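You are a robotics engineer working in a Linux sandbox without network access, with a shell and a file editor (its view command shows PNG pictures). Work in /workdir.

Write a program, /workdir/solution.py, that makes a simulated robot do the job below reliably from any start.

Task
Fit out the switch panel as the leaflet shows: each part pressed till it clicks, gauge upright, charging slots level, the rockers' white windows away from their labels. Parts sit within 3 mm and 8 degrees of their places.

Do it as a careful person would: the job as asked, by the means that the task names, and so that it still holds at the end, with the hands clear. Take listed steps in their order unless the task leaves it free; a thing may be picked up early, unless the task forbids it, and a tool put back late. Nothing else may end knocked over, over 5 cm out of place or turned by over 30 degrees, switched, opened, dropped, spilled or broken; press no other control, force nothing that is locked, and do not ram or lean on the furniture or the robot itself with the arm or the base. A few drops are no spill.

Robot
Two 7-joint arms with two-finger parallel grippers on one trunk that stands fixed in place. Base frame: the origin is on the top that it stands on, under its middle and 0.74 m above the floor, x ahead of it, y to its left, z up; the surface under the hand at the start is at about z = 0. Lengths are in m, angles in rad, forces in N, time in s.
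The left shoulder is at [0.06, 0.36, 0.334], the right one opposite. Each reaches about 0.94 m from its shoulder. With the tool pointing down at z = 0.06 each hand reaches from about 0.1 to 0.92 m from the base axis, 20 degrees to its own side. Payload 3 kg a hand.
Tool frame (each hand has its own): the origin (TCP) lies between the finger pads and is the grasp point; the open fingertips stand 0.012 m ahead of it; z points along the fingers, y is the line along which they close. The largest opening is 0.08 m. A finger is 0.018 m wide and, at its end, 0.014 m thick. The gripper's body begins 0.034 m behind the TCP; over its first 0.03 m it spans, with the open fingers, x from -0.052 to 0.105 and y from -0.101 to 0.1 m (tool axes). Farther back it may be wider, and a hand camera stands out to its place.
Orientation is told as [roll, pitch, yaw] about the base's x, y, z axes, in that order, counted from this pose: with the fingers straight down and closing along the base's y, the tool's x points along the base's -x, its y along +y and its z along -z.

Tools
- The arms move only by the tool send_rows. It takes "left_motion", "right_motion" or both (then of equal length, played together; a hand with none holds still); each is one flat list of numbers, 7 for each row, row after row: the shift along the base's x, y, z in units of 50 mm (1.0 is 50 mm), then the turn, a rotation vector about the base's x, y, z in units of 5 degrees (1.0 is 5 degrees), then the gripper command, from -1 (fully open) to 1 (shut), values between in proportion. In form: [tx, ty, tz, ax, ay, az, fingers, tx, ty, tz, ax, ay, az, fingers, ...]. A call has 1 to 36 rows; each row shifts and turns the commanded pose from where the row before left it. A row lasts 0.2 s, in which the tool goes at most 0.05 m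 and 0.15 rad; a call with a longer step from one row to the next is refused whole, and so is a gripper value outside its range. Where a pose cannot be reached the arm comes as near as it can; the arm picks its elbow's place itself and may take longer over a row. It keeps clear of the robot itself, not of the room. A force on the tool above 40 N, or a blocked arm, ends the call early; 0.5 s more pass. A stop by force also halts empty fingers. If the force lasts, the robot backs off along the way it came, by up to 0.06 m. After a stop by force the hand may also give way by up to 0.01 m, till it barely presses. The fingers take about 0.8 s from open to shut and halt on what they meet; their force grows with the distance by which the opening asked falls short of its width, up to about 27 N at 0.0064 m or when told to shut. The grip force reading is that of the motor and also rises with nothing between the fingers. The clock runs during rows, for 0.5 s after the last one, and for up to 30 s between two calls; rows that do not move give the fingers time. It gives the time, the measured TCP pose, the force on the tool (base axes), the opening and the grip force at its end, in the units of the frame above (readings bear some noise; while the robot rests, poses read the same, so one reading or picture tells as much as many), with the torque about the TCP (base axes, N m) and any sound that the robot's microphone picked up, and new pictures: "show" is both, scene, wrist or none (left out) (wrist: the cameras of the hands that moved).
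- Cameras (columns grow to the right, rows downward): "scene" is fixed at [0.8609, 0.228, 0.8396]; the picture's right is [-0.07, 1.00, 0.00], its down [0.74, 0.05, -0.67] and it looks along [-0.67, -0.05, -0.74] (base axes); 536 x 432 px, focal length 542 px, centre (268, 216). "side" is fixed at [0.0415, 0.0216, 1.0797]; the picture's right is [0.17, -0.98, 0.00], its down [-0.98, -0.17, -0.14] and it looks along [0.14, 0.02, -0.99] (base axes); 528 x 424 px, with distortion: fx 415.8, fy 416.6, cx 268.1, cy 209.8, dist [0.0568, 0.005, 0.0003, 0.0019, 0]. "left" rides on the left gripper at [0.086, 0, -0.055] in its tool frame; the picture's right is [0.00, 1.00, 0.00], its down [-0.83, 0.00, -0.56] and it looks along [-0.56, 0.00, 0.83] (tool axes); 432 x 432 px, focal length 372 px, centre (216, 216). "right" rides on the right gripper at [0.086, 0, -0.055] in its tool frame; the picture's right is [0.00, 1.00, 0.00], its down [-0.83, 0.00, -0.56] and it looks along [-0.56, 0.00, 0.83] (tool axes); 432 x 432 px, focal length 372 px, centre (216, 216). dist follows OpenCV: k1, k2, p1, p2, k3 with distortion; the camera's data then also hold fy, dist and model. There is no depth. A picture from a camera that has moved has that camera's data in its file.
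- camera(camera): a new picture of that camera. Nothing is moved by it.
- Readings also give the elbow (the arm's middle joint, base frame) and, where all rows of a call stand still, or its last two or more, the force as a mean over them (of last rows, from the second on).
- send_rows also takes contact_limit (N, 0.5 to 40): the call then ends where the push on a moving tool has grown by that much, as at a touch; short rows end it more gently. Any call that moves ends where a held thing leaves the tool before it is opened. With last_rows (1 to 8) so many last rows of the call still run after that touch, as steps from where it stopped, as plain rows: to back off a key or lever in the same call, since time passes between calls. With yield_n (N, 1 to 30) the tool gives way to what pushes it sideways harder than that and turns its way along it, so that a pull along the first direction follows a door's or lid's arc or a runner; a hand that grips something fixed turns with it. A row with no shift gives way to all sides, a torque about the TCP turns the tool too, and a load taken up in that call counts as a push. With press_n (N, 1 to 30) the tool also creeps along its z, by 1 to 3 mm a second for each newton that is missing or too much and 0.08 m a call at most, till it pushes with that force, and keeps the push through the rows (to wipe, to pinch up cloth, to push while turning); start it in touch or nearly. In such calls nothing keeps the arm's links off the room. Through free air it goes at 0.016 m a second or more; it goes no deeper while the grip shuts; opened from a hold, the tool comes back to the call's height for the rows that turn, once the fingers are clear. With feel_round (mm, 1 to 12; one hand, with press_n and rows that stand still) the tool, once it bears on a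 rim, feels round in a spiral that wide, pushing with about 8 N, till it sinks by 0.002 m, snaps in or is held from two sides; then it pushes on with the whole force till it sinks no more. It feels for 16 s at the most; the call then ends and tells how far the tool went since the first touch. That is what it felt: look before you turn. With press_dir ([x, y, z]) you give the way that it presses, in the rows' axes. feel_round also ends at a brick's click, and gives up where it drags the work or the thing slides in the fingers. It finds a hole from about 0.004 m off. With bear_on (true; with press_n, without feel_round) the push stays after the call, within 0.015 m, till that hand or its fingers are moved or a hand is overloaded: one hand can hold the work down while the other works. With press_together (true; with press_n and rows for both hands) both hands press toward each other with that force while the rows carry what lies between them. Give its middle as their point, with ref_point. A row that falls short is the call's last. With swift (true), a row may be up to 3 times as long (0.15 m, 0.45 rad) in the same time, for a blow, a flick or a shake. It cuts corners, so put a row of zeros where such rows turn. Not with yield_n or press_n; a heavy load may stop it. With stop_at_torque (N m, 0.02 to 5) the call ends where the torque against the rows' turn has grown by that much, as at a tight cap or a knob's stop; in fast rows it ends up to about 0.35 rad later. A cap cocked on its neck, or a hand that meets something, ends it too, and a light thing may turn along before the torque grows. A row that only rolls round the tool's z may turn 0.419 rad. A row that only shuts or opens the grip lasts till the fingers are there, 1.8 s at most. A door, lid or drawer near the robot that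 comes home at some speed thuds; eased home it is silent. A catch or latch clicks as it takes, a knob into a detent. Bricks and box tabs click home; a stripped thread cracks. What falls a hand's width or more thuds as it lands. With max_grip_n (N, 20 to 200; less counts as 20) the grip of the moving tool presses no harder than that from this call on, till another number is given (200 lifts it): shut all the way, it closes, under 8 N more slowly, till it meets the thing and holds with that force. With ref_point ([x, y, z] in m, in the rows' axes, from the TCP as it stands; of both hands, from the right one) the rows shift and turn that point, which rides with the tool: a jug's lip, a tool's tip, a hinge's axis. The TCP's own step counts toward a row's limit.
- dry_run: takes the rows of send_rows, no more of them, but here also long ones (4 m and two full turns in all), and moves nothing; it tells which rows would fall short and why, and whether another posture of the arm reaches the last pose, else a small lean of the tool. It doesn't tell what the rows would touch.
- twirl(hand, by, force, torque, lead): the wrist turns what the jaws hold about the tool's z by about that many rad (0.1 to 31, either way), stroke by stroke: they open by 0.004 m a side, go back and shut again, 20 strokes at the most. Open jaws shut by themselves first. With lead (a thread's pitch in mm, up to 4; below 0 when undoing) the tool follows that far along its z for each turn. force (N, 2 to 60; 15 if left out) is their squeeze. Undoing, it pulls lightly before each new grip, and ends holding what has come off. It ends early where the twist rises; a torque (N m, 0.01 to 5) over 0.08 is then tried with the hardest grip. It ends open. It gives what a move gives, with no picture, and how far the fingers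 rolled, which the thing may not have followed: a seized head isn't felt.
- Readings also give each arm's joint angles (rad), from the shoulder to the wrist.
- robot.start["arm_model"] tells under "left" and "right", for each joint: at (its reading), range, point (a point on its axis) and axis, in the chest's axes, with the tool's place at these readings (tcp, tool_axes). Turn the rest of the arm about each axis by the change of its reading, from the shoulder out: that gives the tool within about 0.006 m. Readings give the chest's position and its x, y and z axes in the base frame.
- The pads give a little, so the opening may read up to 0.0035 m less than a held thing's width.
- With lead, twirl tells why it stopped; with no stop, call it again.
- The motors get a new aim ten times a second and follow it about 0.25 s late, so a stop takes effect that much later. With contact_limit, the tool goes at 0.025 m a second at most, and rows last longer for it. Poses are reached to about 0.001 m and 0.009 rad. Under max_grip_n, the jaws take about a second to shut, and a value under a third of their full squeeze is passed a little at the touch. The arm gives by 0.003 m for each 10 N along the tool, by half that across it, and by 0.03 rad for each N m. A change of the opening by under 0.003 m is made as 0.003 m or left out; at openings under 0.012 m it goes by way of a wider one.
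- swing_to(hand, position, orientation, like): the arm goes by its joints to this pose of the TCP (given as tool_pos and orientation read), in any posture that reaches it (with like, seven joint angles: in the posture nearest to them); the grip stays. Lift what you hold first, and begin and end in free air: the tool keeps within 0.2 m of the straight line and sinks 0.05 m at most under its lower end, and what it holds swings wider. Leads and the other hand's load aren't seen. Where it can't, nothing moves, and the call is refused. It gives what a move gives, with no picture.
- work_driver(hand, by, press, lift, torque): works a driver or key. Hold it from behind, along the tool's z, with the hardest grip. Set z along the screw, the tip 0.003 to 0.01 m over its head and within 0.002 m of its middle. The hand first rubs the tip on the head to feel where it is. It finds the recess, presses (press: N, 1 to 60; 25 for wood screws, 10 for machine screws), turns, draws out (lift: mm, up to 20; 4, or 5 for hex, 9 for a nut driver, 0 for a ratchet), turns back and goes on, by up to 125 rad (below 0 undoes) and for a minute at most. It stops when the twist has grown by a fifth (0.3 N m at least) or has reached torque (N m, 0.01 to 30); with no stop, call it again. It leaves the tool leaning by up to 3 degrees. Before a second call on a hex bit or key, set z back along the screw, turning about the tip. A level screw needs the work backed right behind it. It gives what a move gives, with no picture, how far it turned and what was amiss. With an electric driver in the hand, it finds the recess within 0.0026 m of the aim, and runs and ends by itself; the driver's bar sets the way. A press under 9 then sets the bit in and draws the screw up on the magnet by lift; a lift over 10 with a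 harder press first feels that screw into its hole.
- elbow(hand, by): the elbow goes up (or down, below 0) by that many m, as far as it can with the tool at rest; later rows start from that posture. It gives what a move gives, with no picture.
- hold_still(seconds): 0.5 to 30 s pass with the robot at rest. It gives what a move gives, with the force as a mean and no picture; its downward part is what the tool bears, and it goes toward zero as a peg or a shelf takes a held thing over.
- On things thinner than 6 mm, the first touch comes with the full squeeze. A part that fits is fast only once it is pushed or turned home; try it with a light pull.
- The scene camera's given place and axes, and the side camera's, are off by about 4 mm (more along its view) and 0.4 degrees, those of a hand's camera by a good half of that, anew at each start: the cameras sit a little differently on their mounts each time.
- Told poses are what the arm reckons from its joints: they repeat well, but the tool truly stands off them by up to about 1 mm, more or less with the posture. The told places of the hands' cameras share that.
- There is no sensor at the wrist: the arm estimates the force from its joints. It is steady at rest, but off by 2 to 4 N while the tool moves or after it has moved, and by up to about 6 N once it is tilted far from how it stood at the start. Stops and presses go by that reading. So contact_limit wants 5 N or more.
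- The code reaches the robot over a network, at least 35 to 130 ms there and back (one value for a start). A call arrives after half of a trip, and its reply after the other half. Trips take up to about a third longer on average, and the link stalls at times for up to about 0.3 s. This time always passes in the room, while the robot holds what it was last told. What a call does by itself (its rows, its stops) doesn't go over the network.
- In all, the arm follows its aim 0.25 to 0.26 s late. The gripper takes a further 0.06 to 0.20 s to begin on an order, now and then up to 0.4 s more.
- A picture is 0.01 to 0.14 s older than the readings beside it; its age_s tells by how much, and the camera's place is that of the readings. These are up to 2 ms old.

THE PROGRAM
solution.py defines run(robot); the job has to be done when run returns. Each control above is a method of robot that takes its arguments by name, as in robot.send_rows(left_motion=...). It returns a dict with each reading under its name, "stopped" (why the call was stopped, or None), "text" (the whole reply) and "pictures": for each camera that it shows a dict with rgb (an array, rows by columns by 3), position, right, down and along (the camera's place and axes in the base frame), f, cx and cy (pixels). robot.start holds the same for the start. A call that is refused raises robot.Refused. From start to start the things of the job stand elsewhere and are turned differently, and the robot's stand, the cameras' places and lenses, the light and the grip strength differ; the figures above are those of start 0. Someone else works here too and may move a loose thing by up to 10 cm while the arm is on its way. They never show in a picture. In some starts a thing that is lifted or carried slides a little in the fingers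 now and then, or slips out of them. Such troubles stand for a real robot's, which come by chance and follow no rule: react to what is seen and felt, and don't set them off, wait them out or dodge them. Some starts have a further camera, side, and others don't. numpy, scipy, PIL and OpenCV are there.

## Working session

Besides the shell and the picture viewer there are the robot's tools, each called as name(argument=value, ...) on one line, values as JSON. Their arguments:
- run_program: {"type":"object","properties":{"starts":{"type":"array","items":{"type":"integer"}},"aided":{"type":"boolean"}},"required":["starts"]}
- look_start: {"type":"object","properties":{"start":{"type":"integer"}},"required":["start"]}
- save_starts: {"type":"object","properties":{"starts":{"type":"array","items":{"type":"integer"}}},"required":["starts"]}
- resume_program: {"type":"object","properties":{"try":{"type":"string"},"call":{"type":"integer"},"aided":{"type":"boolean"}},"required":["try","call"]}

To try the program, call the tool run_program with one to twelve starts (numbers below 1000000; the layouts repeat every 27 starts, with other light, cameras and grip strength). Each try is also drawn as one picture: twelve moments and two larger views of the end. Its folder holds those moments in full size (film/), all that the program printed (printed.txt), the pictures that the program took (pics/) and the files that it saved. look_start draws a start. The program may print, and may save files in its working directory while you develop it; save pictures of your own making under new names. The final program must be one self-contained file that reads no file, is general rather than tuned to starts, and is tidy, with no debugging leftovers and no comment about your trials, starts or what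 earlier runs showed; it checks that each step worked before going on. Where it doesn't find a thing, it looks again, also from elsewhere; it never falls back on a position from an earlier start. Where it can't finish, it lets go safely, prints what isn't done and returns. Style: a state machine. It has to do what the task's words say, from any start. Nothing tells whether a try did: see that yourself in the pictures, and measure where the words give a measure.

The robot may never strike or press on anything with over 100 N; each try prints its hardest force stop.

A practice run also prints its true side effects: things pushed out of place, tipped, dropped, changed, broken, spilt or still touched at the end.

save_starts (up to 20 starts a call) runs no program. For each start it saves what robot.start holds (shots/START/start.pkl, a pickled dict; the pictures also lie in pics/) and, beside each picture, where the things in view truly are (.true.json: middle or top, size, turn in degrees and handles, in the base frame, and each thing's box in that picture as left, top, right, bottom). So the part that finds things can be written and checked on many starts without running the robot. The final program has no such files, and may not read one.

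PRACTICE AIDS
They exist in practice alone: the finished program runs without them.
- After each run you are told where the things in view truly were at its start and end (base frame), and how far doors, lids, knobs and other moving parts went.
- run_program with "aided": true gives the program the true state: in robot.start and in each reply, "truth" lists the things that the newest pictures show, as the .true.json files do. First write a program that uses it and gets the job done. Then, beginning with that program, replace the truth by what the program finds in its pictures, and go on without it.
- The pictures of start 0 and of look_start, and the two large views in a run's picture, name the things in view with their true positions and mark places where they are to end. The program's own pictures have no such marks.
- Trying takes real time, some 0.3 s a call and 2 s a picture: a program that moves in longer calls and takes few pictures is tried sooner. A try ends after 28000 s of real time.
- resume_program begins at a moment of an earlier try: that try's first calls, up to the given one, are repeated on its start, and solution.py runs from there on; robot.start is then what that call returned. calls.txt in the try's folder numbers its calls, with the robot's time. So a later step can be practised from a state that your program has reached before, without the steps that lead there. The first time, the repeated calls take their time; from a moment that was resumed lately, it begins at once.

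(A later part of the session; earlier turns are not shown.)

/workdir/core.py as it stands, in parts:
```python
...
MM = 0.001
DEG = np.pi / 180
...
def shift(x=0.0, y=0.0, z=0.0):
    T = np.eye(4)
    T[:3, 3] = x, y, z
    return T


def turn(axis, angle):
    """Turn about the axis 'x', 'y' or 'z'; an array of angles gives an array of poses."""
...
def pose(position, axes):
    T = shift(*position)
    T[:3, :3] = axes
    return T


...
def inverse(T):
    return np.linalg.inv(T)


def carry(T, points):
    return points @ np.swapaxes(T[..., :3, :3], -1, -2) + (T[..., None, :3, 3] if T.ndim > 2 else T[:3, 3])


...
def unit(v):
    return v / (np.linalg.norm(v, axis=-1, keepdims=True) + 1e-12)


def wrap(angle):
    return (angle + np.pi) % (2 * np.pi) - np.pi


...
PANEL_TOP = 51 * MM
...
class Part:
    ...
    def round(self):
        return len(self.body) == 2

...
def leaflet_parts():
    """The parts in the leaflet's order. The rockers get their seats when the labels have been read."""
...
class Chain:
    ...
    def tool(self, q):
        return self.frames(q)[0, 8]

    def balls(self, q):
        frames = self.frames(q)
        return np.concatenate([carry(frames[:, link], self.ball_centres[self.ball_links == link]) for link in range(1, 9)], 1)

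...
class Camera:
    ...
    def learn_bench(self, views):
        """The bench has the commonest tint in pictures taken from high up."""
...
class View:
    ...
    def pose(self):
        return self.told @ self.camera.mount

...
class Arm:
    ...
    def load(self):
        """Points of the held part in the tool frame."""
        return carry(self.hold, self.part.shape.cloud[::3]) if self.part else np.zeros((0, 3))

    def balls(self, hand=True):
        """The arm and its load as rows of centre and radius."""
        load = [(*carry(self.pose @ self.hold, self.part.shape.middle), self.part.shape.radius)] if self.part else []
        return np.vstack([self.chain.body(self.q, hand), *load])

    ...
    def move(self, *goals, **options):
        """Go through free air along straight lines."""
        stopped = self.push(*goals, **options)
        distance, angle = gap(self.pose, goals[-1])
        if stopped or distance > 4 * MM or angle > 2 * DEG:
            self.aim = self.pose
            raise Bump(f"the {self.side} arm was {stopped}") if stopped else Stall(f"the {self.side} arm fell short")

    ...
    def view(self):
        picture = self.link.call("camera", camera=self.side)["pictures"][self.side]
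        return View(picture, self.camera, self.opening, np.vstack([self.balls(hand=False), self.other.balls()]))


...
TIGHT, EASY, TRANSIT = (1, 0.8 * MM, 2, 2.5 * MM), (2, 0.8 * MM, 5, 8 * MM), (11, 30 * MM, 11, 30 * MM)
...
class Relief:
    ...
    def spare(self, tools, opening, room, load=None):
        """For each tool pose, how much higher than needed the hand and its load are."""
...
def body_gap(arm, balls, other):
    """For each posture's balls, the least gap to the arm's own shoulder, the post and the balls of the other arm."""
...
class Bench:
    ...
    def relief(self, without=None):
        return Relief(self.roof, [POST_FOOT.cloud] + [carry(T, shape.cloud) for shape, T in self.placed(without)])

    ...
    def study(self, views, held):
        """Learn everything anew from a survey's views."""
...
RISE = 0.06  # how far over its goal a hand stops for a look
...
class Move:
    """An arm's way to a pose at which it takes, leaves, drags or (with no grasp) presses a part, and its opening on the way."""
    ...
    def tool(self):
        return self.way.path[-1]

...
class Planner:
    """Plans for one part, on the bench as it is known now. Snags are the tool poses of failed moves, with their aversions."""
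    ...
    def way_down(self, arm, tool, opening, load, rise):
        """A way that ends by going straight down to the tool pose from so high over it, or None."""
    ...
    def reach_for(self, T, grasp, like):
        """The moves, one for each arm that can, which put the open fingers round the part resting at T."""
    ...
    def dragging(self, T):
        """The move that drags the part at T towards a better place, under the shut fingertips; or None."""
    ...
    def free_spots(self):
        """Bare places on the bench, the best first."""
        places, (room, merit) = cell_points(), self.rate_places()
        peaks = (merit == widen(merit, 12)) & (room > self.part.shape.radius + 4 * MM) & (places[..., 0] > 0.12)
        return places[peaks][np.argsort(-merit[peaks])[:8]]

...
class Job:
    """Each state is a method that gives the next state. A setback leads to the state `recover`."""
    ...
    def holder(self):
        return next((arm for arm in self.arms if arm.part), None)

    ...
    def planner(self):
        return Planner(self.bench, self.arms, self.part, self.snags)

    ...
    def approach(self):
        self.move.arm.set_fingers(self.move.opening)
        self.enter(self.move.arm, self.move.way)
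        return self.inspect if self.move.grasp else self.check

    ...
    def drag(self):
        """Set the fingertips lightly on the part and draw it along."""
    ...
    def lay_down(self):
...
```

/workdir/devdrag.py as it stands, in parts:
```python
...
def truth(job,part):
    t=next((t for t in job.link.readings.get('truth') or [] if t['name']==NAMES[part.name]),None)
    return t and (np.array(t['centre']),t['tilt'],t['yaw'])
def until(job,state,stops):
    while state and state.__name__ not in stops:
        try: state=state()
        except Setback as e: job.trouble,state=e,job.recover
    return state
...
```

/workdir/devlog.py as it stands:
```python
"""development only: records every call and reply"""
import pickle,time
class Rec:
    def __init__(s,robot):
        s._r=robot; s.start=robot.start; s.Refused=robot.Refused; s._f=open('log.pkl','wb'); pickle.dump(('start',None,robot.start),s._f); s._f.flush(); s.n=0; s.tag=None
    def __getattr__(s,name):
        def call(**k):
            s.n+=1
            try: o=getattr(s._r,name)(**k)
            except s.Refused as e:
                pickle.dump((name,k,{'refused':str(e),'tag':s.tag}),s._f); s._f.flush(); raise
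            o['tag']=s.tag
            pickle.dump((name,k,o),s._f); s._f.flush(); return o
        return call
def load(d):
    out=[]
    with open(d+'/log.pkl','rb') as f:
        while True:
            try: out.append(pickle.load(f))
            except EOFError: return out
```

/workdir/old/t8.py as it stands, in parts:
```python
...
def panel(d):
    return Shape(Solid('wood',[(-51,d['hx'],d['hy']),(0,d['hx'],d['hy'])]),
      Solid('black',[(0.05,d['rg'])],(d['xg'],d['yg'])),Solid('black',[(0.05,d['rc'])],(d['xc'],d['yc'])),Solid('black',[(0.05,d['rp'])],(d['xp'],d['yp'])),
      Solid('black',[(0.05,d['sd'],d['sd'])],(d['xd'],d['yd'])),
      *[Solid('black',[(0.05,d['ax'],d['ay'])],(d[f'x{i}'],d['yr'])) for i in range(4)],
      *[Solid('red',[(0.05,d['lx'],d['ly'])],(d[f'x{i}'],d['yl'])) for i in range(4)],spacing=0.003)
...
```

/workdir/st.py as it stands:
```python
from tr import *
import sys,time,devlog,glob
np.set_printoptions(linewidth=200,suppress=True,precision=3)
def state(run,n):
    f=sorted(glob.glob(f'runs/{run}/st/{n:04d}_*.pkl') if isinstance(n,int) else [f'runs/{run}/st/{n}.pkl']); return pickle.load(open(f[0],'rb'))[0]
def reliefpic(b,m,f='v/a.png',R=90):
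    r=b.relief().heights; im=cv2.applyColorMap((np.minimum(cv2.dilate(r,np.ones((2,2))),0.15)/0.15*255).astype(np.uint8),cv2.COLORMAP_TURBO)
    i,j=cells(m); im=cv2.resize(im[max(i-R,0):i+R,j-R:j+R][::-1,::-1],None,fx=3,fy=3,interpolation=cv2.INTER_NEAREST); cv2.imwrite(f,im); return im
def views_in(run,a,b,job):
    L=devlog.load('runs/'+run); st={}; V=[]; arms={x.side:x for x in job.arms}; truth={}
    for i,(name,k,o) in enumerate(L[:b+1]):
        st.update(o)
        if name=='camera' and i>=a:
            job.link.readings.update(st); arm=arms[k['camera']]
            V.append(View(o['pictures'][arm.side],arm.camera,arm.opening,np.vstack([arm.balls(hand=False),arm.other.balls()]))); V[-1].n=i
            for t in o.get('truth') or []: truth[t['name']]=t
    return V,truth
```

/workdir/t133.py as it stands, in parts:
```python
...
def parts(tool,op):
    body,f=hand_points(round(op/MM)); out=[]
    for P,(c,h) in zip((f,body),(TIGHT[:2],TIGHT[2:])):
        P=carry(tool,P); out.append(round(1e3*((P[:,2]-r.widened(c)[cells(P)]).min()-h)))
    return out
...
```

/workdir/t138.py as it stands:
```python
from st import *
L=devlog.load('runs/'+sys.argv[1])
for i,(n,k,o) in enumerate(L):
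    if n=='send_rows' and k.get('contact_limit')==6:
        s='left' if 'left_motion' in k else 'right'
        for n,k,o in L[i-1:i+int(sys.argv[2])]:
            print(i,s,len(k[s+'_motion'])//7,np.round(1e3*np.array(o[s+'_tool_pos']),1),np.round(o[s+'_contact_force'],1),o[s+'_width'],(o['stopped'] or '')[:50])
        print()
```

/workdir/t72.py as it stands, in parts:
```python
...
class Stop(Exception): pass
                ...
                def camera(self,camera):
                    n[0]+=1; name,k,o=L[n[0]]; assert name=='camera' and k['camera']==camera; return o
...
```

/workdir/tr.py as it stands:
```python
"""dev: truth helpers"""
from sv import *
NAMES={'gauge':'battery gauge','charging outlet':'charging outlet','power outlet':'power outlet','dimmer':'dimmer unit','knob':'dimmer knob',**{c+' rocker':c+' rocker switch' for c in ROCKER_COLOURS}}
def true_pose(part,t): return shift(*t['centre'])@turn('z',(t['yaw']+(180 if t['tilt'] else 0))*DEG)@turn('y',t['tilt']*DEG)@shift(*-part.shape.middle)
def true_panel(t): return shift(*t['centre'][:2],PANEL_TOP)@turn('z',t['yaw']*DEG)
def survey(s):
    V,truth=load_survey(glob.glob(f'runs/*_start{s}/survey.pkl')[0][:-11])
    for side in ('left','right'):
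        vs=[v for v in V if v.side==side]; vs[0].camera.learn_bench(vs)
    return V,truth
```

```bash
cd /workdir && export OPENBLAS_NUM_THREADS=1 && python t138.py 054_start49 2 | grep -v "^$" | awk 'NR%3!=1'
```

```text
75 right 16 [ 462.3 -354.2   32.2] [ 0.7 -0.1 -0.1] 0.0 stopped in row 16 (right hand): the force on the t
75 right 20 [ 429.7 -353.8   32.2] [ 3.1 -1.2  6.9] 0.0 
95 left 16 [ 295.1 -355.3   51.3] [ 0.3 -0.3  2.1] 0.0 stopped in row 16 (left hand): the force on the to
95 left 20 [ 327.8 -355.8   51.4] [-3.5 -0.3  7.9] 0.0 
130 right 16 [ 484.9 -453.7   46.4] [ 0.2 -1.5 -0.1] 0.0 stopped in row 16 (right hand): the force on the t
130 right 20 [ 457.7 -431.3   44.5] [0.7 1.4 3.7] 0.0 
150 left 16 [ 394.  -109.    47.4] [ 0.5 -1.2  2.9] 0.0 stopped in row 16 (left hand): the force on the to
150 left 20 [425.6 -97.5  46.1] [-1.6 -2.6  5.2] 0.0 
165 left 16 [ 428.9 -200.7   38.6] [ 0.4 -1.6  1.6] 0.0 stopped in row 15 (left hand): the force on the to
165 left 20 [ 434.  -235.    38.7] [-0.4  1.7  6.6] 0.0 
188 right 16 [127.1 227.2  40.9] [ 1.1  0.8 -0.8] 0.0 stopped in row 16 (right hand): the force on the t
188 right 20 [133.2 193.8  40.9] [-0.8  0.8  3.7] 0.0 
```

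```bash
cd /workdir && export OPENBLAS_NUM_THREADS=1 && cat > t139.py <<'E'
from st import *
L=devlog.load('runs/054_start49')
job=Job(type('R',(),{'start':L[0][2]})()); 
for i,(n,k,o) in enumerate(L):
    job.link.readings.update(o)
    if 100<=i<=122:
        l,r=job.arms
        g=body_gap(r,r.chain.balls(r.q),l.balls())[0]
        print(i,n,k.get('hand') or [x for x in k if 'motion' in x],'L',l.pose[:3,3],np.round(l.q,2),'R',r.pose[:3,3],'gap',round(float(g),3),(o.get('stopped') or o.get('refused') or '')[:90])
        if o.get('stopped'): print(o['text'][:500])
E
python t139.py; cat runs/052_start405/printed.txt | grep -n blocked
```

```text
100 send_rows ['left_motion'] L [ 0.293 -0.354  0.172] [ 1.    0.86  0.38  1.24 -0.32  1.11  1.4 ] R [ 0.41  -0.188  0.946] gap 0.06 
101 camera [] L [ 0.293 -0.354  0.172] [ 1.    0.86  0.38  1.24 -0.32  1.11  1.4 ] R [ 0.41  -0.188  0.946] gap 0.06 
102 send_rows ['left_motion'] L [ 0.294 -0.355  0.15 ] [ 1.01  0.89  0.37  1.24 -0.32  1.07  1.4 ] R [ 0.41  -0.188  0.946] gap 0.06 
103 send_rows ['left_motion'] L [ 0.294 -0.355  0.15 ] [ 1.01  0.89  0.37  1.24 -0.32  1.07  1.4 ] R [ 0.41  -0.188  0.946] gap 0.06 
104 swing_to right L [ 0.294 -0.355  0.15 ] [ 1.01  0.89  0.37  1.24 -0.32  1.07  1.4 ] R [ 0.41  -0.188  0.946] gap 0.06 it found no way there; nothing moved
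105 swing_to right L [ 0.294 -0.355  0.15 ] [ 1.01  0.89  0.37  1.24 -0.32  1.07  1.4 ] R [ 0.447 -0.406  0.946] gap 0.06 
106 swing_to right L [ 0.294 -0.355  0.15 ] [ 1.01  0.89  0.37  1.24 -0.32  1.07  1.4 ] R [ 0.447 -0.406  0.946] gap 0.06 it found no way there; nothing moved
107 swing_to right L [ 0.294 -0.355  0.15 ] [ 1.01  0.89  0.37  1.24 -0.32  1.07  1.4 ] R [ 0.447 -0.406  0.946] gap 0.06 it found no way there; nothing moved
108 send_rows ['right_motion'] L [ 0.294 -0.355  0.15 ] [ 1.01  0.89  0.37  1.24 -0.32  1.07  1.4 ] R [ 0.417 -0.515  0.946] gap 0.06 
109 swing_to right L [ 0.294 -0.355  0.15 ] [ 1.01  0.89  0.37  1.24 -0.32  1.07  1.4 ] R [ 0.417 -0.515  0.946] gap 0.06 it found no way there; nothing moved
110 send_rows ['right_motion'] L [ 0.294 -0.355  0.15 ] [ 1.01  0.89  0.37  1.24 -0.32  1.07  1.4 ] R [ 0.358 -0.61   0.946] gap 0.06 
111 swing_to right L [ 0.294 -0.355  0.15 ] [ 1.01  0.89  0.37  1.24 -0.32  1.07  1.4 ] R [ 0.358 -0.61   0.946] gap 0.06 it found no way there; nothing moved
112 swing_to right L [ 0.294 -0.355  0.15 ] [ 1.01  0.89  0.37  1.24 -0.32  1.07  1.4 ] R [ 0.358 -0.61   0.946] gap 0.06 it found no way there; nothing moved
113 swing_to right L [ 0.294 -0.355  0.15 ] [ 1.01  0.89  0.37  1.24 -0.32  1.07  1.4 ] R [ 0.358 -0.61   0.946] gap 0.06 it found no way there; nothing moved
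114 send_rows ['right_motion'] L [ 0.294 -0.355  0.15 ] [ 1.01  0.89  0.37  1.24 -0.32  1.07  1.4 ] R [ 0.273 -0.682  0.948] gap 0.06 
115 swing_to right L [ 0.294 -0.355  0.15 ] [ 1.01  0.89  0.37  1.24 -0.32  1.07  1.4 ] R [ 0.273 -0.682  0.948] gap 0.06 it found no way there; nothing moved
116 send_rows ['right_motion'] L [ 0.294 -0.355  0.15 ] [ 1.01  0.89  0.37  1.24 -0.32  1.07  1.4 ] R [ 0.264 -0.687  0.948] gap 0.06 stopped in row 3 (left hand): the arm was blocked (arm near the other arm); the commanded 
clock: 180.7
left_tool_pos: [0.2939, -0.3551, 0.1502]
left_orientation: [0.004, 0.0, -0.005]
left_contact_force: [0.0, 0.2, 2.0]
left_moment: [-0.22, -0.06, 0.01]
left_width: 0.0
left_finger_force: 20.1
left_joint angles: [1.007, 0.888, 0.367, 1.241, -0.323, 1.073, 1.4]
left_elbow: [0.1919, 0.096, 0.474]
right_tool_pos: [0.2635, -0.6872, 0.9483]
right_orientation: [-0.773, -0.602, 0.035]
right_contact_force: [-1.5, -0.6, 0.6]
right_moment: [0.19, 0.07, 0.02]
right_width: 0.0
right_finger_force: 
117 send_rows ['right_motion'] L [ 0.294 -0.355  0.15 ] [ 1.01  0.89  0.37  1.24 -0.32  1.07  1.4 ] R [ 0.264 -0.688  0.948] gap 0.06 
118 swing_to left L [ 0.578 -0.085  0.401] [ 0.54  0.32  0.23  1.51 -0.15  1.19  0.94] R [ 0.265 -0.687  0.948] gap 0.06 
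119 swing_to left L [0.58  0.272 0.586] [ 0.06 -0.25  0.09  1.78  0.02  1.31  0.49] R [ 0.265 -0.687  0.948] gap 0.06 
120 swing_to left L [0.476 0.594 0.545] [-0.54 -0.35  0.03  1.94  0.    1.38 -0.14] R [ 0.264 -0.688  0.948] gap 0.06 
121 swing_to left L [0.213 0.754 0.503] [-1.15 -0.45 -0.04  2.1  -0.02  1.45 -0.78] R [ 0.264 -0.688  0.948] gap 0.06 
122 swing_to right L [0.213 0.754 0.503] [-1.15 -0.45 -0.04  2.1  -0.02  1.45 -0.78] R [ 0.458 -0.641  0.857] gap 0.06 
12:Setback: the right arm was stopped in row 2 (right hand): the arm was blocked; the commanded pose is now the measured one.
```

save_starts(starts=[400])

```text
shots/400: start.pkl, pics/000_scene.true.json, pics/000_right.true.json, pics/000_left.true.json, pics/000_side.true.json
```

```bash
cd /workdir && export OPENBLAS_NUM_THREADS=1 && cat > t140.py <<'E'
from st import *
old=pickle.load(open('v/job400.pkl','rb')); start=pickle.load(open('shots/400/start.pkl','rb'))
job=Job(type('R',(),{'start':start})()); job.link.robot=None; job.bench=old.bench; job.part=job.bench.parts[4]; job.surveys=2; job.setbacks=2
for a,b in zip(job.arms,old.arms): a.camera=b.camera
job.part.pose=None
pickle.dump((job,'survey'),open('v/0524_survey.pkl','wb'))
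E
python t140.py; echo /workdir/v/0524_survey.pkl > resume.txt; cat > solution.py <<'E'
import sys
sys.path.insert(0,'/workdir')
import devrun
def run(robot):
    devrun.run(robot,stop=lambda job,name: job.setbacks>9 or job.bench.parts[4].seated)
E
sed -n 514,527p runs/052_start400/calls.txt | tr '\n' ';'
```

```text
514 888.3 s send_rows;515 889.9 s send_rows;516 892.4 s swing_to;517 894.6 s swing_to;518 896.2 s swing_to;519 898.9 s swing_to;520 900.8 s swing_to;521 902.6 s swing_to;522 905.2 s swing_to;523 907.6 s swing_to;524 910.2 s swing_to;525 910.3 s camera;526 912.5 s swing_to;527 912.7 s camera;
```

resume_program(try="052_start400", call=524, aided=true)

```text
start 400: the program ran to its end; ended at 1754 s after 470 calls; force stops 1, the hardest at 40 N; side effects: sp knob is still touched; picture: runs/056_start400/film.png
truly, at the start (base frame, m): switch panel middle [0.27, -0.115, 0.026], turned -90.0 degrees; battery gauge middle [0.295, -0.355, 0.02], turned -146.0 degrees; charging outlet middle [0.119, -0.155, 0.021], turned -145.0 degrees; power outlet middle [0.496, -0.444, 0.015], turned 39.0 degrees; dimmer unit middle [0.39, -0.108, 0.016], turned 156.0 degrees; dimmer knob middle [0.461, -0.355, 0.01], turned 122.0 degrees; yellow rocker switch middle [0.362, 0.067, 0.012], turned 9.0 degrees; blue rocker switch middle [0.236, 0.116, 0.012], turned 79.0 degrees; green rocker switch middle [0.128, 0.217, 0.012], turned -67.0 degrees; red rocker switch middle [0.425, -0.195, 0.012], turned 118.0 degrees; leaflet middle [0.593, -0.122, 0.133], turned -90.0 degrees; red hose tail middle [0.381, 0.34, 0.031], turned -90.0 degrees; strainer bowl middle [0.3, 0.255, 0.028], turned -90.0 degrees; yellow hose tail middle [0.327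, 0.34, 0.031], turned -90.0 degrees; hose tail holder middle [0.3, 0.34, 0.01], turned -90.0 degrees; blue hose tail middle [0.273, 0.34, 0.031], turned -90.0 degrees
truly, at the end (base frame, m): switch panel middle [0.271, -0.115, 0.026], turned -90.0 degrees; battery gauge middle [0.307, -0.029, 0.043], turned -90.0 degrees; charging outlet middle [0.307, -0.1, 0.042], turned -90.0 degrees; power outlet middle [0.494, -0.443, 0.015], turned 106.0 degrees; dimmer unit middle [0.306, -0.204, 0.063], turned -90.0 degrees; dimmer knob middle [0.219, -0.757, 0.494], turned 22.0 degrees; yellow rocker switch middle [0.362, 0.067, 0.012], turned 9.0 degrees; blue rocker switch middle [0.236, 0.116, 0.012], turned 79.0 degrees; green rocker switch middle [0.128, 0.217, 0.012], turned -67.0 degrees; red rocker switch middle [0.425, -0.195, 0.012], turned 118.0 degrees; manifold board middle [0.245, 0.602, 0.033], turned -90.0 degrees; leaflet middle [0.599, 0.6, 0.133], turned -90.0 degrees; leaflet middle [0.599, 1.285, 0.133], turned -90.0 degrees
truly, parts that move: multimeter dial turns from 0 (shut) to 120 (open) degrees: 0 at the start, 0 to 0 on the way, 0 at the end; crimper pump lever turns from 0 (shut) to 40 (open) degrees: -0 at the start, -0 to -0 on the way, -0 at the end
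Setback: there is no room to pick the knob.
Setback: there is no room to pick the knob.
Setback: the knob is not where it was.
Setback: the left fingers found 33 mm, not the knob.
Setback: the knob has to be picked another way.
Setback: the knob is not where it was.
Setback: the knob has to be picked another way.
Setback: the left fingers found 34 mm, not the knob.
Setback: the left fingers found 34 mm, not the knob.
```

```bash
cd /workdir && export OPENBLAS_NUM_THREADS=1 && cat > devdrag2.py <<'E'
"""development only: lay the knob on its side against the panel, then let the state machine free it"""
from devdrag import *
def run(robot):
    job=Job(Rec(robot)); until(job,job.raise_hands,('choose',)); b=job.bench; k=job.part=b.parts[4]
    pl=job.planner(); moves=[m for g in k.grasps if g.kind=='head' and abs(g.tool[2,2]+np.cos(27*DEG))<0.01 for m in pl.reach_for(k.pose,g,None)]
    job.move=min(moves,key=lambda m:m.cost); job.approach(); job.pick(); arm=job.holder; pl=job.planner()
    spins=[turn('y',75*DEG)@turn('z',a*DEG) for a in range(0,360,10)]; R=min(spins,key=lambda R:(R@inverse(arm.hold))[2,2]); R=shift(z=MM-carry(R,k.shape.corners)[:,2].min())@R
    load=carry(arm.hold,k.shape.cloud[::3]); opts=[]
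    for x,y in (-60,108),(-30,108),(-90,108),(160,0),(160,30),(-160,0),(-160,30):
        for h in range(0,360,10):
            T=shift(z=-PANEL_TOP)@b.panel@shift(x*MM,y*MM)@turn('z',h*DEG)@R; tool=T@inverse(arm.hold)
            if pl.relief.spare(shift(z=2*MM)@tool,0.036,TIGHT)[0]>0:
                w=pl.way_down(arm,tool,0.036,load,RISE)
                if w: opts.append((w.cost+abs(abs(wrap((h-(90 if y>100 else 0))*2*DEG)/2/DEG)-23)/10,Move(arm,arm.grasp,w,0.036,0),x,y,h))
    _,m,x,y,h=min(opts,key=lambda o:o[0]); print('lay at',x,y,h)
    lay=Planner.laying; Planner.laying=lambda *a:m; job.lay_down(); Planner.laying=lay; print('laid',truth(job,k))
    inward=b.panel[:3,:3]@(np.array([0,-1,0]) if y>100 else np.array([-np.sign(x),0,0]))
    for _ in range(3):
        c=carry(inverse(b.panel)@k.pose,k.shape.corners); room=c[:,1].min()-0.075 if y>100 else abs(c[:,0]).min()-0.13; print('gap',round(room/MM,1))
        if room<2*MM: break
        job.move=job.planner().dragging(k.pose); mid=carry(inverse(b.panel)@k.pose,k.shape.middle)
        job.move.stroke=inward*min(1.2*room+MM,room+6*MM); job.approach(); job.drag(); print('pushed in',truth(job,k))
    pick,rough=Planner.pick,Planner.rough_pick; Planner.pick=Planner.rough_pick=lambda *a,**kw:None
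    b.parts.insert(0,b.parts.pop(4)); job.setbacks=0; job.snags=[]
    for _ in range(2):
        s=until(job,job.choose,('drag','report')); a=truth(job,k); st=job.move.stroke
        until(job,s,('choose',)); z=truth(job,k); print('stroke',(st/MM).round(),a,z,'found',k.pose is not None and carry(k.pose,k.shape.middle).round(3))
        b.doubts.append((k,carry(k.pose,k.shape.middle)))
    Planner.pick,Planner.rough_pick=pick,rough
    until(job,job.choose,('decide','report')); print('holder',job.holder and job.holder.grasp.kind)
E
cat > solution.py <<'E'
import sys
sys.path.insert(0,'/workdir')
import devdrag2
def run(robot):
    devdrag2.run(robot)
E
python -c "import devdrag2"
```

```text
(no output)
```

run_program(starts=[49], aided=true)

```text
start 49: the program crashed; ended at 138 s after 77 calls; force stops 0; side effects: sp knob is still touched; picture: runs/057_start49/film.png
truly, at the start (base frame, m): switch panel middle [0.27, -0.115, 0.026], turned -90.0 degrees; battery gauge middle [0.295, -0.355, 0.02], turned -146.0 degrees; charging outlet middle [0.119, -0.155, 0.021], turned -145.0 degrees; power outlet middle [0.496, -0.444, 0.015], turned 39.0 degrees; dimmer unit middle [0.39, -0.109, 0.016], turned 156.0 degrees; dimmer knob middle [0.461, -0.355, 0.01], turned 122.0 degrees; yellow rocker switch middle [0.362, 0.067, 0.012], turned 9.0 degrees; blue rocker switch middle [0.236, 0.116, 0.012], turned 79.0 degrees; green rocker switch middle [0.128, 0.217, 0.012], turned -68.0 degrees; red rocker switch middle [0.425, -0.195, 0.012], turned 118.0 degrees; leaflet middle [0.593, -0.122, 0.133], turned -90.0 degrees; rack upright middle [0.267, -0.478, 0.058], turned -90.0 degrees; red hose tail middle [0.381, 0.34, 0.031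], turned -90.0 degrees; rack back board middle [0.39, -0.595, 0.049], turned -90.0 degrees
truly, at the end (base frame, m): switch panel middle [0.27, -0.115, 0.026], turned -90.0 degrees; battery gauge middle [0.295, -0.355, 0.02], turned -146.0 degrees; charging outlet middle [0.119, -0.155, 0.021], turned -145.0 degrees; power outlet middle [0.496, -0.444, 0.015], turned 39.0 degrees; dimmer unit middle [0.39, -0.109, 0.016], turned 156.0 degrees; dimmer knob middle [0.462, -0.354, 0.253], turned 122.0 degrees; yellow rocker switch middle [0.362, 0.067, 0.012], turned 9.0 degrees; blue rocker switch middle [0.236, 0.116, 0.012], turned 79.0 degrees; green rocker switch middle [0.128, 0.217, 0.012], turned -68.0 degrees; red rocker switch middle [0.425, -0.195, 0.012], turned 118.0 degrees; rack upright middle [0.267, -0.478, 0.058], turned -90.0 degrees; leaflet middle [0.593, -0.122, 0.133], turned -90.0 degrees; rack back board middle [0.39, -0.595, 0.049], turned -90.0 degrees; rack upright middle [0.267, -0.53, 0.058], turned -90.0 degrees; back board holder middle [0.39, -0.595, 0.012], turned -90.0 degrees; rack upright middle [0.267, -0.582, 0.058], turned -90.0 degrees
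Traceback (most recent call last):
  File "solution.py", line 5, in run
    devdrag2.run(robot)
    ~~~~~~~~~~~~^^^^^^^
  File "/workdir/devdrag2.py", line 15, in run
    _,m,x,y,h=min(opts,key=lambda o:o[0]); print('lay at',x,y,h)
              ~~~^^^^^^^^^^^^^^^^^^^^^^^^
ValueError: min() iterable argument is empty
```

```bash
cd /workdir && export OPENBLAS_NUM_THREADS=1 && cat > t141.py <<'E'
from st import *
job=pickle.load(open('v/job400.pkl','rb')); b=job.bench; k=job.part
for p in b.parts[:4]: p.seated=False
k.pose=shift(0.461,-0.355,0)
pl=job.planner()
for g in [g for g in k.grasps if g.kind=='head' and abs(g.tool[2,2]+np.cos(27*DEG))<0.01][:2]:
    hold=inverse(g.tool)
    spins=[turn('y',75*DEG)@turn('z',a*DEG) for a in range(0,360,10)]; R=min(spins,key=lambda R:(R@inverse(hold))[2,2]); R=shift(z=MM-carry(R,k.shape.corners)[:,2].min())@R
    print('cam z',(R@inverse(hold))[2,0])
    for x,y in (-60,108),(-90,108),(160,0),(-160,0),(-165,30):
        n=[]
        for h in range(0,360,10):
            T=shift(z=-PANEL_TOP)@b.panel@shift(x*MM,y*MM)@turn('z',h*DEG)@R; tool=T@inverse(hold)
            if pl.relief.spare(shift(z=2*MM)@tool,0.036,TIGHT)[0]>0: n.append((h,[a.side[0] for a in job.arms if pl.way_down(a,tool,0.036,None,RISE)]))
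        print(x,y,n)
E
python t141.py
```

```text
cam z 0.7431448254773942
-60 108 [(90, [])]
-90 108 [(90, [])]
160 0 [(0, []), (10, []), (20, ['r']), (30, ['r']), (320, []), (330, []), (340, []), (350, [])]
-160 0 []
-165 30 []
cam z -0.7431448254773945
-60 108 []
-90 108 []
160 0 []
-160 0 []
-165 30 []
```

```bash
cd /workdir && export OPENBLAS_NUM_THREADS=1 && python - <<'E'
s=open('devdrag2.py').read()
s=s.replace("abs(g.tool[2,2]+np.cos(27*DEG))<0.01 for","abs(g.tool[2,2]+np.cos(27*DEG))<0.01 and g.tool[2,0]*SIGN>0 for")
s=s.replace("def run(","_g=[g for g in leaflet_parts()[4].grasps if g.kind=='head' and abs(g.tool[2,2]+np.cos(27*DEG))<0.01][0]; SIGN=np.sign(_g.tool[2,0])\ndef run(")
s=s.replace("(160,0),(160,30),(-160,0),(-160,30)","(160,0),(160,30),(165,-20),(170,0),(-160,0),(-160,30)")
open('devdrag2.py','w').write(s)
E
python -c "import devdrag2"
```

```text
(no output)
```

run_program(starts=[49], aided=true)

```text
start 49: the program crashed; ended at 95 s after 66 calls; force stops 0; side effects: none; picture: runs/058_start49/film.png
truly, at the start (base frame, m): switch panel middle [0.27, -0.115, 0.026], turned -90.0 degrees; battery gauge middle [0.295, -0.355, 0.02], turned -146.0 degrees; charging outlet middle [0.119, -0.155, 0.021], turned -145.0 degrees; power outlet middle [0.496, -0.444, 0.015], turned 39.0 degrees; dimmer unit middle [0.39, -0.109, 0.016], turned 156.0 degrees; dimmer knob middle [0.461, -0.355, 0.01], turned 122.0 degrees; yellow rocker switch middle [0.362, 0.067, 0.012], turned 9.0 degrees; blue rocker switch middle [0.236, 0.116, 0.012], turned 79.0 degrees; green rocker switch middle [0.128, 0.217, 0.012], turned -68.0 degrees; red rocker switch middle [0.425, -0.195, 0.012], turned 118.0 degrees; leaflet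 middle [0.593, -0.122, 0.133], turned -90.0 degrees; rack upright middle [0.267, -0.478, 0.058], turned -90.0 degrees; red hose tail middle [0.381, 0.34, 0.031], turned -90.0 degrees; rack back board middle [0.39, -0.595, 0.049], turned -90.0 degrees
truly, at the end (base frame, m): switch panel middle [0.27, -0.115, 0.026], turned -90.0 degrees; battery gauge middle [0.295, -0.355, 0.02], turned -146.0 degrees; charging outlet middle [0.119, -0.155, 0.021], turned -145.0 degrees; power outlet middle [0.496, -0.444, 0.015], turned 39.0 degrees; dimmer unit middle [0.39, -0.109, 0.016], turned 156.0 degrees; dimmer knob middle [0.461, -0.355, 0.01], turned 122.0 degrees; yellow rocker switch middle [0.362, 0.067, 0.012], turned 9.0 degrees; blue rocker switch middle [0.236, 0.116, 0.012], turned 79.0 degrees; green rocker switch middle [0.128, 0.217, 0.012], turned -68.0 degrees; red rocker switch middle [0.425, -0.195, 0.012], turned 118.0 degrees
Traceback (most recent call last):
  File "solution.py", line 5, in run
    devdrag2.run(robot)
    ~~~~~~~~~~~~^^^^^^^
  File "/workdir/devdrag2.py", line 7, in run
    job.move=min(moves,key=lambda m:m.cost); job.approach(); job.pick(); arm=job.holder; pl=job.planner()
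             ~~~^^^^^^^^^^^^^^^^^^^^^^^^^^^
ValueError: min() iterable argument is empty
```

```bash
cd /workdir && export OPENBLAS_NUM_THREADS=1 && python - <<'E'
s=open('devdrag2.py').read()
a=s.index("_g=["); z=s.index("    lay=Planner.laying")
s=s[:a]+'''def stage(job,k):
    pl=job.planner(); b=job.bench; opts=[]
    for g in [g for g in k.grasps if g.kind=='head'][:7]:
        twins=[h for h in k.grasps if h.kind=='head' and np.allclose(h.tool[2],g.tool[2],atol=1e-6)]
        picks=[m for h in twins[::3] for m in pl.reach_for(k.pose,h,None)]
        for pick in {m.arm:m for m in sorted(picks,key=lambda m:-m.cost)}.values():
            hold=inverse(pick.grasp.tool); load=carry(hold,k.shape.cloud[::3])
            R=max([turn('y',66*DEG)@turn('z',a*DEG) for a in range(0,360,10)],key=lambda R:(R@inverse(hold))[2,0]); R=shift(z=MM-carry(R,k.shape.corners)[:,2].min())@R
            for (x,y),h in itertools.product(((160,0),(160,30),(165,-20),(175,0),(-60,108)),range(0,360,10)):
                tool=shift(z=-PANEL_TOP)@b.panel@shift(x*MM,y*MM)@turn('z',h*DEG)@R@inverse(hold)
                w=pl.relief.spare(shift(z=2*MM)@tool,0.036,TIGHT)[0]>0 and pl.way_down(pick.arm,tool,0.036,load,RISE)
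                if w: opts.append((w.cost+pick.cost+abs(abs(wrap((h-(90 if y>100 else 0))*2*DEG)/2/DEG)-23)/10,pick,Move(pick.arm,pick.grasp,w,0.036,0),x,y,h))
    return min(opts,key=lambda o:o[0])
def run(robot):
    job=Job(Rec(robot)); until(job,job.raise_hands,('choose',)); b=job.bench; k=job.part=b.parts[4]
    _,job.move,m,x,y,h=stage(job,k); print('lay at',x,y,h); job.approach(); job.pick()
'''+s[z:]
open('devdrag2.py','w').write(s)
E
python - <<'E'
from st import *
import devdrag2
job=pickle.load(open('v/job400.pkl','rb')); b=job.bench; k=job.part
for p in b.parts[:4]: p.seated=False
k.pose=shift(0.461,-0.355,0); t0=time.time()
o=devdrag2.stage(job,k); print(o[0],o[1].arm.side,o[1].tool[2,:3],o[2].tool[2,:3],o[3:],time.time()-t0)
E
```

```text
4.007085936066539 right [-0.309  0.    -0.951] [ 0.743 -0.    -0.669] (160, 30, 30) 0.8416519165039062
```

run_program(starts=[49], aided=true)

```text
start 49: the program crashed; ended at 96 s after 66 calls; force stops 0; side effects: none; picture: runs/059_start49/film.png
truly, at the start (base frame, m): switch panel middle [0.27, -0.115, 0.026], turned -90.0 degrees; battery gauge middle [0.295, -0.355, 0.02], turned -146.0 degrees; charging outlet middle [0.119, -0.155, 0.021], turned -145.0 degrees; power outlet middle [0.496, -0.444, 0.015], turned 39.0 degrees; dimmer unit middle [0.39, -0.109, 0.016], turned 156.0 degrees; dimmer knob middle [0.461, -0.355, 0.01], turned 122.0 degrees; yellow rocker switch middle [0.362, 0.067, 0.012], turned 9.0 degrees; blue rocker switch middle [0.236, 0.116, 0.012], turned 79.0 degrees; green rocker switch middle [0.128, 0.217, 0.012], turned -68.0 degrees; red rocker switch middle [0.425, -0.195, 0.012], turned 118.0 degrees; leaflet middle [0.593, -0.122, 0.133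], turned -90.0 degrees; rack upright middle [0.267, -0.478, 0.058], turned -90.0 degrees; red hose tail middle [0.381, 0.34, 0.031], turned -90.0 degrees; rack back board middle [0.39, -0.595, 0.049], turned -90.0 degrees
truly, at the end (base frame, m): switch panel middle [0.27, -0.115, 0.026], turned -90.0 degrees; battery gauge middle [0.295, -0.355, 0.02], turned -146.0 degrees; charging outlet middle [0.119, -0.155, 0.021], turned -145.0 degrees; power outlet middle [0.496, -0.444, 0.015], turned 39.0 degrees; dimmer unit middle [0.39, -0.109, 0.016], turned 156.0 degrees; dimmer knob middle [0.461, -0.355, 0.01], turned 122.0 degrees; yellow rocker switch middle [0.362, 0.067, 0.012], turned 9.0 degrees; blue rocker switch middle [0.236, 0.116, 0.012], turned 79.0 degrees; green rocker switch middle [0.128, 0.217, 0.012], turned -68.0 degrees; red rocker switch middle [0.425, -0.195, 0.012], turned 118.0 degrees
Traceback (most recent call last):
  File "solution.py", line 5, in run
    devdrag2.run(robot)
    ~~~~~~~~~~~~^^^^^^^
  File "/workdir/devdrag2.py", line 18, in run
    _,job.move,m,x,y,h=stage(job,k); print('lay at',x,y,h); job.approach(); job.pick()
                       ~~~~~^^^^^^^
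  File "/workdir/devdrag2.py", line 15, in stage
    return min(opts,key=lambda o:o[0])
ValueError: min() iterable argument is empty
```

```bash
cd /workdir && export OPENBLAS_NUM_THREADS=1 && python - <<'E'
s=open('devdrag2.py').read()
s=s.replace("((160,0),(160,30),(165,-20),(175,0),(-60,108))","[(sx*x,y) for sx in (1,-1) for x in (160,180,200) for y in (-40,0,40)]+[(x,y) for x in (-100,-60,100) for y in (108,125)]")
s=s.replace("w.cost+pick.cost+","w.cost+pick.cost+(y-108 if y>100 else abs(x)-160)/5+")
open('devdrag2.py','w').write(s)
E
cat > t142.py <<'E'
from st import *
import devdrag2
L=devlog.load('runs/059_start49'); job=Job(type('R',(),{'start':L[0][2]})()); job.link.robot=None
V,_=views_in('059_start49',0,66,job)
for a in job.arms: a.camera.learn_bench([v for v in V if v.camera is a.camera])
job.link.readings.update(L[-1][2]); job.bench.study(V,[None,None]); k=job.part=job.bench.parts[4]
t0=time.time(); o=devdrag2.stage(job,k); print(o[0],o[1].arm.side,o[1].tool[2,:3],o[2].tool[:3,3],o[3:],time.time()-t0)
E
python t142.py 2>&1 | tail -3
```

```text
  File "/workdir/devdrag2.py", line 15, in stage
    return min(opts,key=lambda o:o[0])
ValueError: min() iterable argument is empty
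```

```bash
cd /workdir && export OPENBLAS_NUM_THREADS=1 && python - <<'E'
s=open('devdrag2.py').read()
a=s.index("            for (x,y),h in"); z=s.index("    return min(opts")
s=s[:a]+'''            for (rank,spot),h in itertools.product(enumerate(spots),range(0,360,30)):
                tool=shift(*spot)@turn('z',h*DEG)@R@inverse(hold)
                w=pl.relief.spare(shift(z=2*MM)@tool,0.036,TIGHT)[0]>0 and pl.way_down(pick.arm,tool,0.036,load,RISE)
                if w: opts.append((w.cost+pick.cost+rank,pick,Move(pick.arm,pick.grasp,w,0.036,0),*spot[:2],h))
'''+s[z:]
s=s.replace("opts=[]\n","opts=[]; spots=pl.free_spots()\n")
a=s.index("    inward="); z=s.index("    pick,rough=")
s=s[:a]+'''    for angle in 23,180+23,60,180+90:
        job.setbacks=0; job.move=job.planner().dragging(k.pose); job.move.stroke=STROKE*unit((turn('z',angle*DEG)@k.pose)[:3,2]*[1,1,0]); st=job.move.stroke
        job.approach(); job.move.arm.view(); a=truth(job,k); job.drag(); z=truth(job,k); print(angle,'stroke',(st/MM).round(),'moved',z and ((z[0]-a[0])/MM).round(),a[1:],z and z[1:],'found',k.pose is not None)
        if k.pose is None: until(job,job.survey,('choose',))
'''+s[z:]
s=s.replace("for _ in range(2):","for _ in range(1):")
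open('devdrag2.py','w').write(s)
E
python t142.py 2>&1 | tail -3
```

```text
5.428751039766521 left [-0.309  0.    -0.951] [0.409 0.162 0.021] (np.float64(0.39949999999999997), np.float64(0.14549999999999996), 60) 0.6100068092346191
```

run_program(starts=[49], aided=true)

```text
start 49: the program ran to its end; ended at 423 s after 264 calls; force stops 0; side effects: sp knob is still touched; picture: runs/060_start49/film.png
truly, at the start (base frame, m): switch panel middle [0.27, -0.115, 0.026], turned -90.0 degrees; battery gauge middle [0.295, -0.355, 0.02], turned -146.0 degrees; charging outlet middle [0.119, -0.155, 0.021], turned -145.0 degrees; power outlet middle [0.496, -0.444, 0.015], turned 39.0 degrees; dimmer unit middle [0.39, -0.109, 0.016], turned 156.0 degrees; dimmer knob middle [0.461, -0.355, 0.01], turned 122.0 degrees; yellow rocker switch middle [0.362, 0.067, 0.012], turned 9.0 degrees; blue rocker switch middle [0.236, 0.116, 0.012], turned 79.0 degrees; green rocker switch middle [0.128, 0.217, 0.012], turned -68.0 degrees; red rocker switch middle [0.425, -0.195, 0.012], turned 118.0 degrees; leaflet middle [0.593, -0.122, 0.133], turned -90.0 degrees; rack upright middle [0.267, -0.478, 0.058], turned -90.0 degrees; red hose tail middle [0.381, 0.34, 0.031], turned -90.0 degrees; rack back board middle [0.39, -0.595, 0.049], turned -90.0 degrees
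truly, at the end (base frame, m): switch panel middle [0.27, -0.115, 0.026], turned -90.0 degrees; battery gauge middle [0.295, -0.355, 0.02], turned -146.0 degrees; charging outlet middle [0.119, -0.155, 0.021], turned -145.0 degrees; power outlet middle [0.496, -0.444, 0.015], turned 39.0 degrees; dimmer unit middle [0.39, -0.109, 0.016], turned 156.0 degrees; dimmer knob middle [0.403, 0.143, 0.124], turned 89.0 degrees; yellow rocker switch middle [0.362, 0.067, 0.012], turned 9.0 degrees; blue rocker switch middle [0.236, 0.116, 0.012], turned 79.0 degrees; green rocker switch middle [0.128, 0.217, 0.012], turned -68.0 degrees; red rocker switch middle [0.425, -0.195, 0.012], turned 118.0 degrees; strainer bowl middle [0.3, 0.255, 0.028], turned -90.0 degrees; red hose tail middle [0.381, 0.34, 0.031], turned -90.0 degrees; yellow hose tail middle [0.327, 0.34, 0.031], turned -90.0 degrees; strainer screen middle [0.22, 0.255, 0.026], turned -90.0 degrees; hose tail holder middle [0.3, 0.34, 0.01], turned -90.0 degrees; blue hose tail middle [0.273, 0.34, 0.031], turned -90.0 degrees
lay at 0.39649999999999996 0.14549999999999996 60
laid (array([0.404, 0.151, 0.013]), 90, 148.0)
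23 stroke [ 5. 35.  0.] moved [16. 22. -3.] (90, 148.0) (180, 88.0) found True
203 stroke [-0.  0. -0.] moved [0. 0. 0.] (180, 88.0) (180, 88.0) found True
60 stroke [ 0. -0. -0.] moved [0. 0. 0.] (180, 88.0) (180, 88.0) found True
270 stroke [-0. -0. -0.] moved [0. 0. 0.] (180, 88.0) (180, 88.0) found True
Setback: there is no room to pick the knob.
stroke [-18. -30.   0.] (array([0.42 , 0.173, 0.01 ]), 180, 88.0) (array([0.403, 0.143, 0.01 ]), 180, 88.0) found [0.405 0.143 0.01 ]
holder body
```

```bash
cd /workdir && export OPENBLAS_NUM_THREADS=1 && cp core.py solution.py && awk 'NR>60&&NR<=130{printf "%s", substr($4,1,2)=="se"?"r":substr($4,1,1)}' runs/052_start405/calls.txt; echo; sed -n 84,112p runs/052_start405/calls.txt | tr '\n' ';'; echo; ls runs/052_start405/pics | grep png | sort -n | awk -F_ '$1>70&&$1<135' | tr '\n' ' '
```

```text
csscsrssssssdrcdrrrrrssssdrrrrrcrcrrssssssdrcdrrrrrsdrcdrrcrcrrrcrrrrr
84 161.8 s swing_to;85 164.2 s swing_to;86 164.2 s dry_run;87 165.3 s send_rows;88 166.3 s send_rows;89 167.6 s send_rows;90 168.8 s send_rows;91 169.9 s send_rows;92 169.9 s camera;93 170.9 s send_rows;94 170.9 s camera;95 171.9 s send_rows;96 174.6 s send_rows;97 176.8 s swing_to;98 179.0 s swing_to;99 181.8 s swing_to;100 184.5 s swing_to;101 185.9 s swing_to;102 187.3 s swing_to;103 187.4 s dry_run;104 188.5 s send_rows;105 188.6 s camera;106 189.2 s dry_run;107 190.2 s send_rows;108 191.3 s send_rows;109 193.6 s send_rows;110 195.4 s send_rows;111 196.9 s send_rows;112 198.9 s swing_to;
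073_right.png 075_right.png 079_right.png 093_left.png 113_left.png 115_left.png 128_right.png 
```

```bash
cd /workdir && export OPENBLAS_NUM_THREADS=1 && sed -n 112,140p runs/052_start405/calls.txt | awk '{printf "%s %s %s;",$1,$2,substr($4,1,3)}'; echo; cat > t143.py <<'E'
import glob,json,cv2,sys,numpy as np
run,a,b=sys.argv[1],int(sys.argv[2]),int(sys.argv[3]); P=np.array(eval(sys.argv[4]))
fs=sorted([f for f in glob.glob(f'runs/{run}/pics/*.png') if a<=int(f.split('/')[-1].split('_')[0])<=b],key=lambda f:int(f.split('/')[-1].split('_')[0]))[:6]; ims=[]
for f in fs:
    d=json.load(open(f[:-4]+'.json')); im=cv2.imread(f); cv2.putText(im,f.split('/')[-1][:-4]+' z%.3f'%d['position'][2],(5,20),0,0.6,(0,0,255),2); ims.append(im)
ims+=[0*ims[0]]*(6-len(ims)); cv2.imwrite('v/a.png',np.vstack([np.hstack(ims[:3]),np.hstack(ims[3:])])); print(fs)
E
python t143.py 052_start405 128 175 "[0,0,0]"
```

```text
112 198.9 swi;113 198.9 dry;114 200.9 sen;115 200.9 cam;116 202.2 dry;117 203.1 sen;118 204.1 sen;119 204.1 cam;120 206.4 sen;121 206.4 cam;122 212.3 sen;123 213.5 sen;124 214.4 sen;125 214.5 cam;126 217.2 sen;127 218.2 sen;128 223.2 sen;129 223.9 sen;130 229.6 sen;131 230.4 sen;132 231.4 sen;133 233.1 sen;134 233.2 cam;135 236.3 sen;136 237.9 sen;137 240.3 swi;138 242.7 swi;139 244.3 swi;140 247.2 swi;
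['runs/052_start405/pics/128_right.png', 'runs/052_start405/pics/139_right.png', 'runs/052_start405/pics/143_right.png', 'runs/052_start405/pics/145_right.png', 'runs/052_start405/pics/150_right.png', 'runs/052_start405/pics/160_right.png']
```

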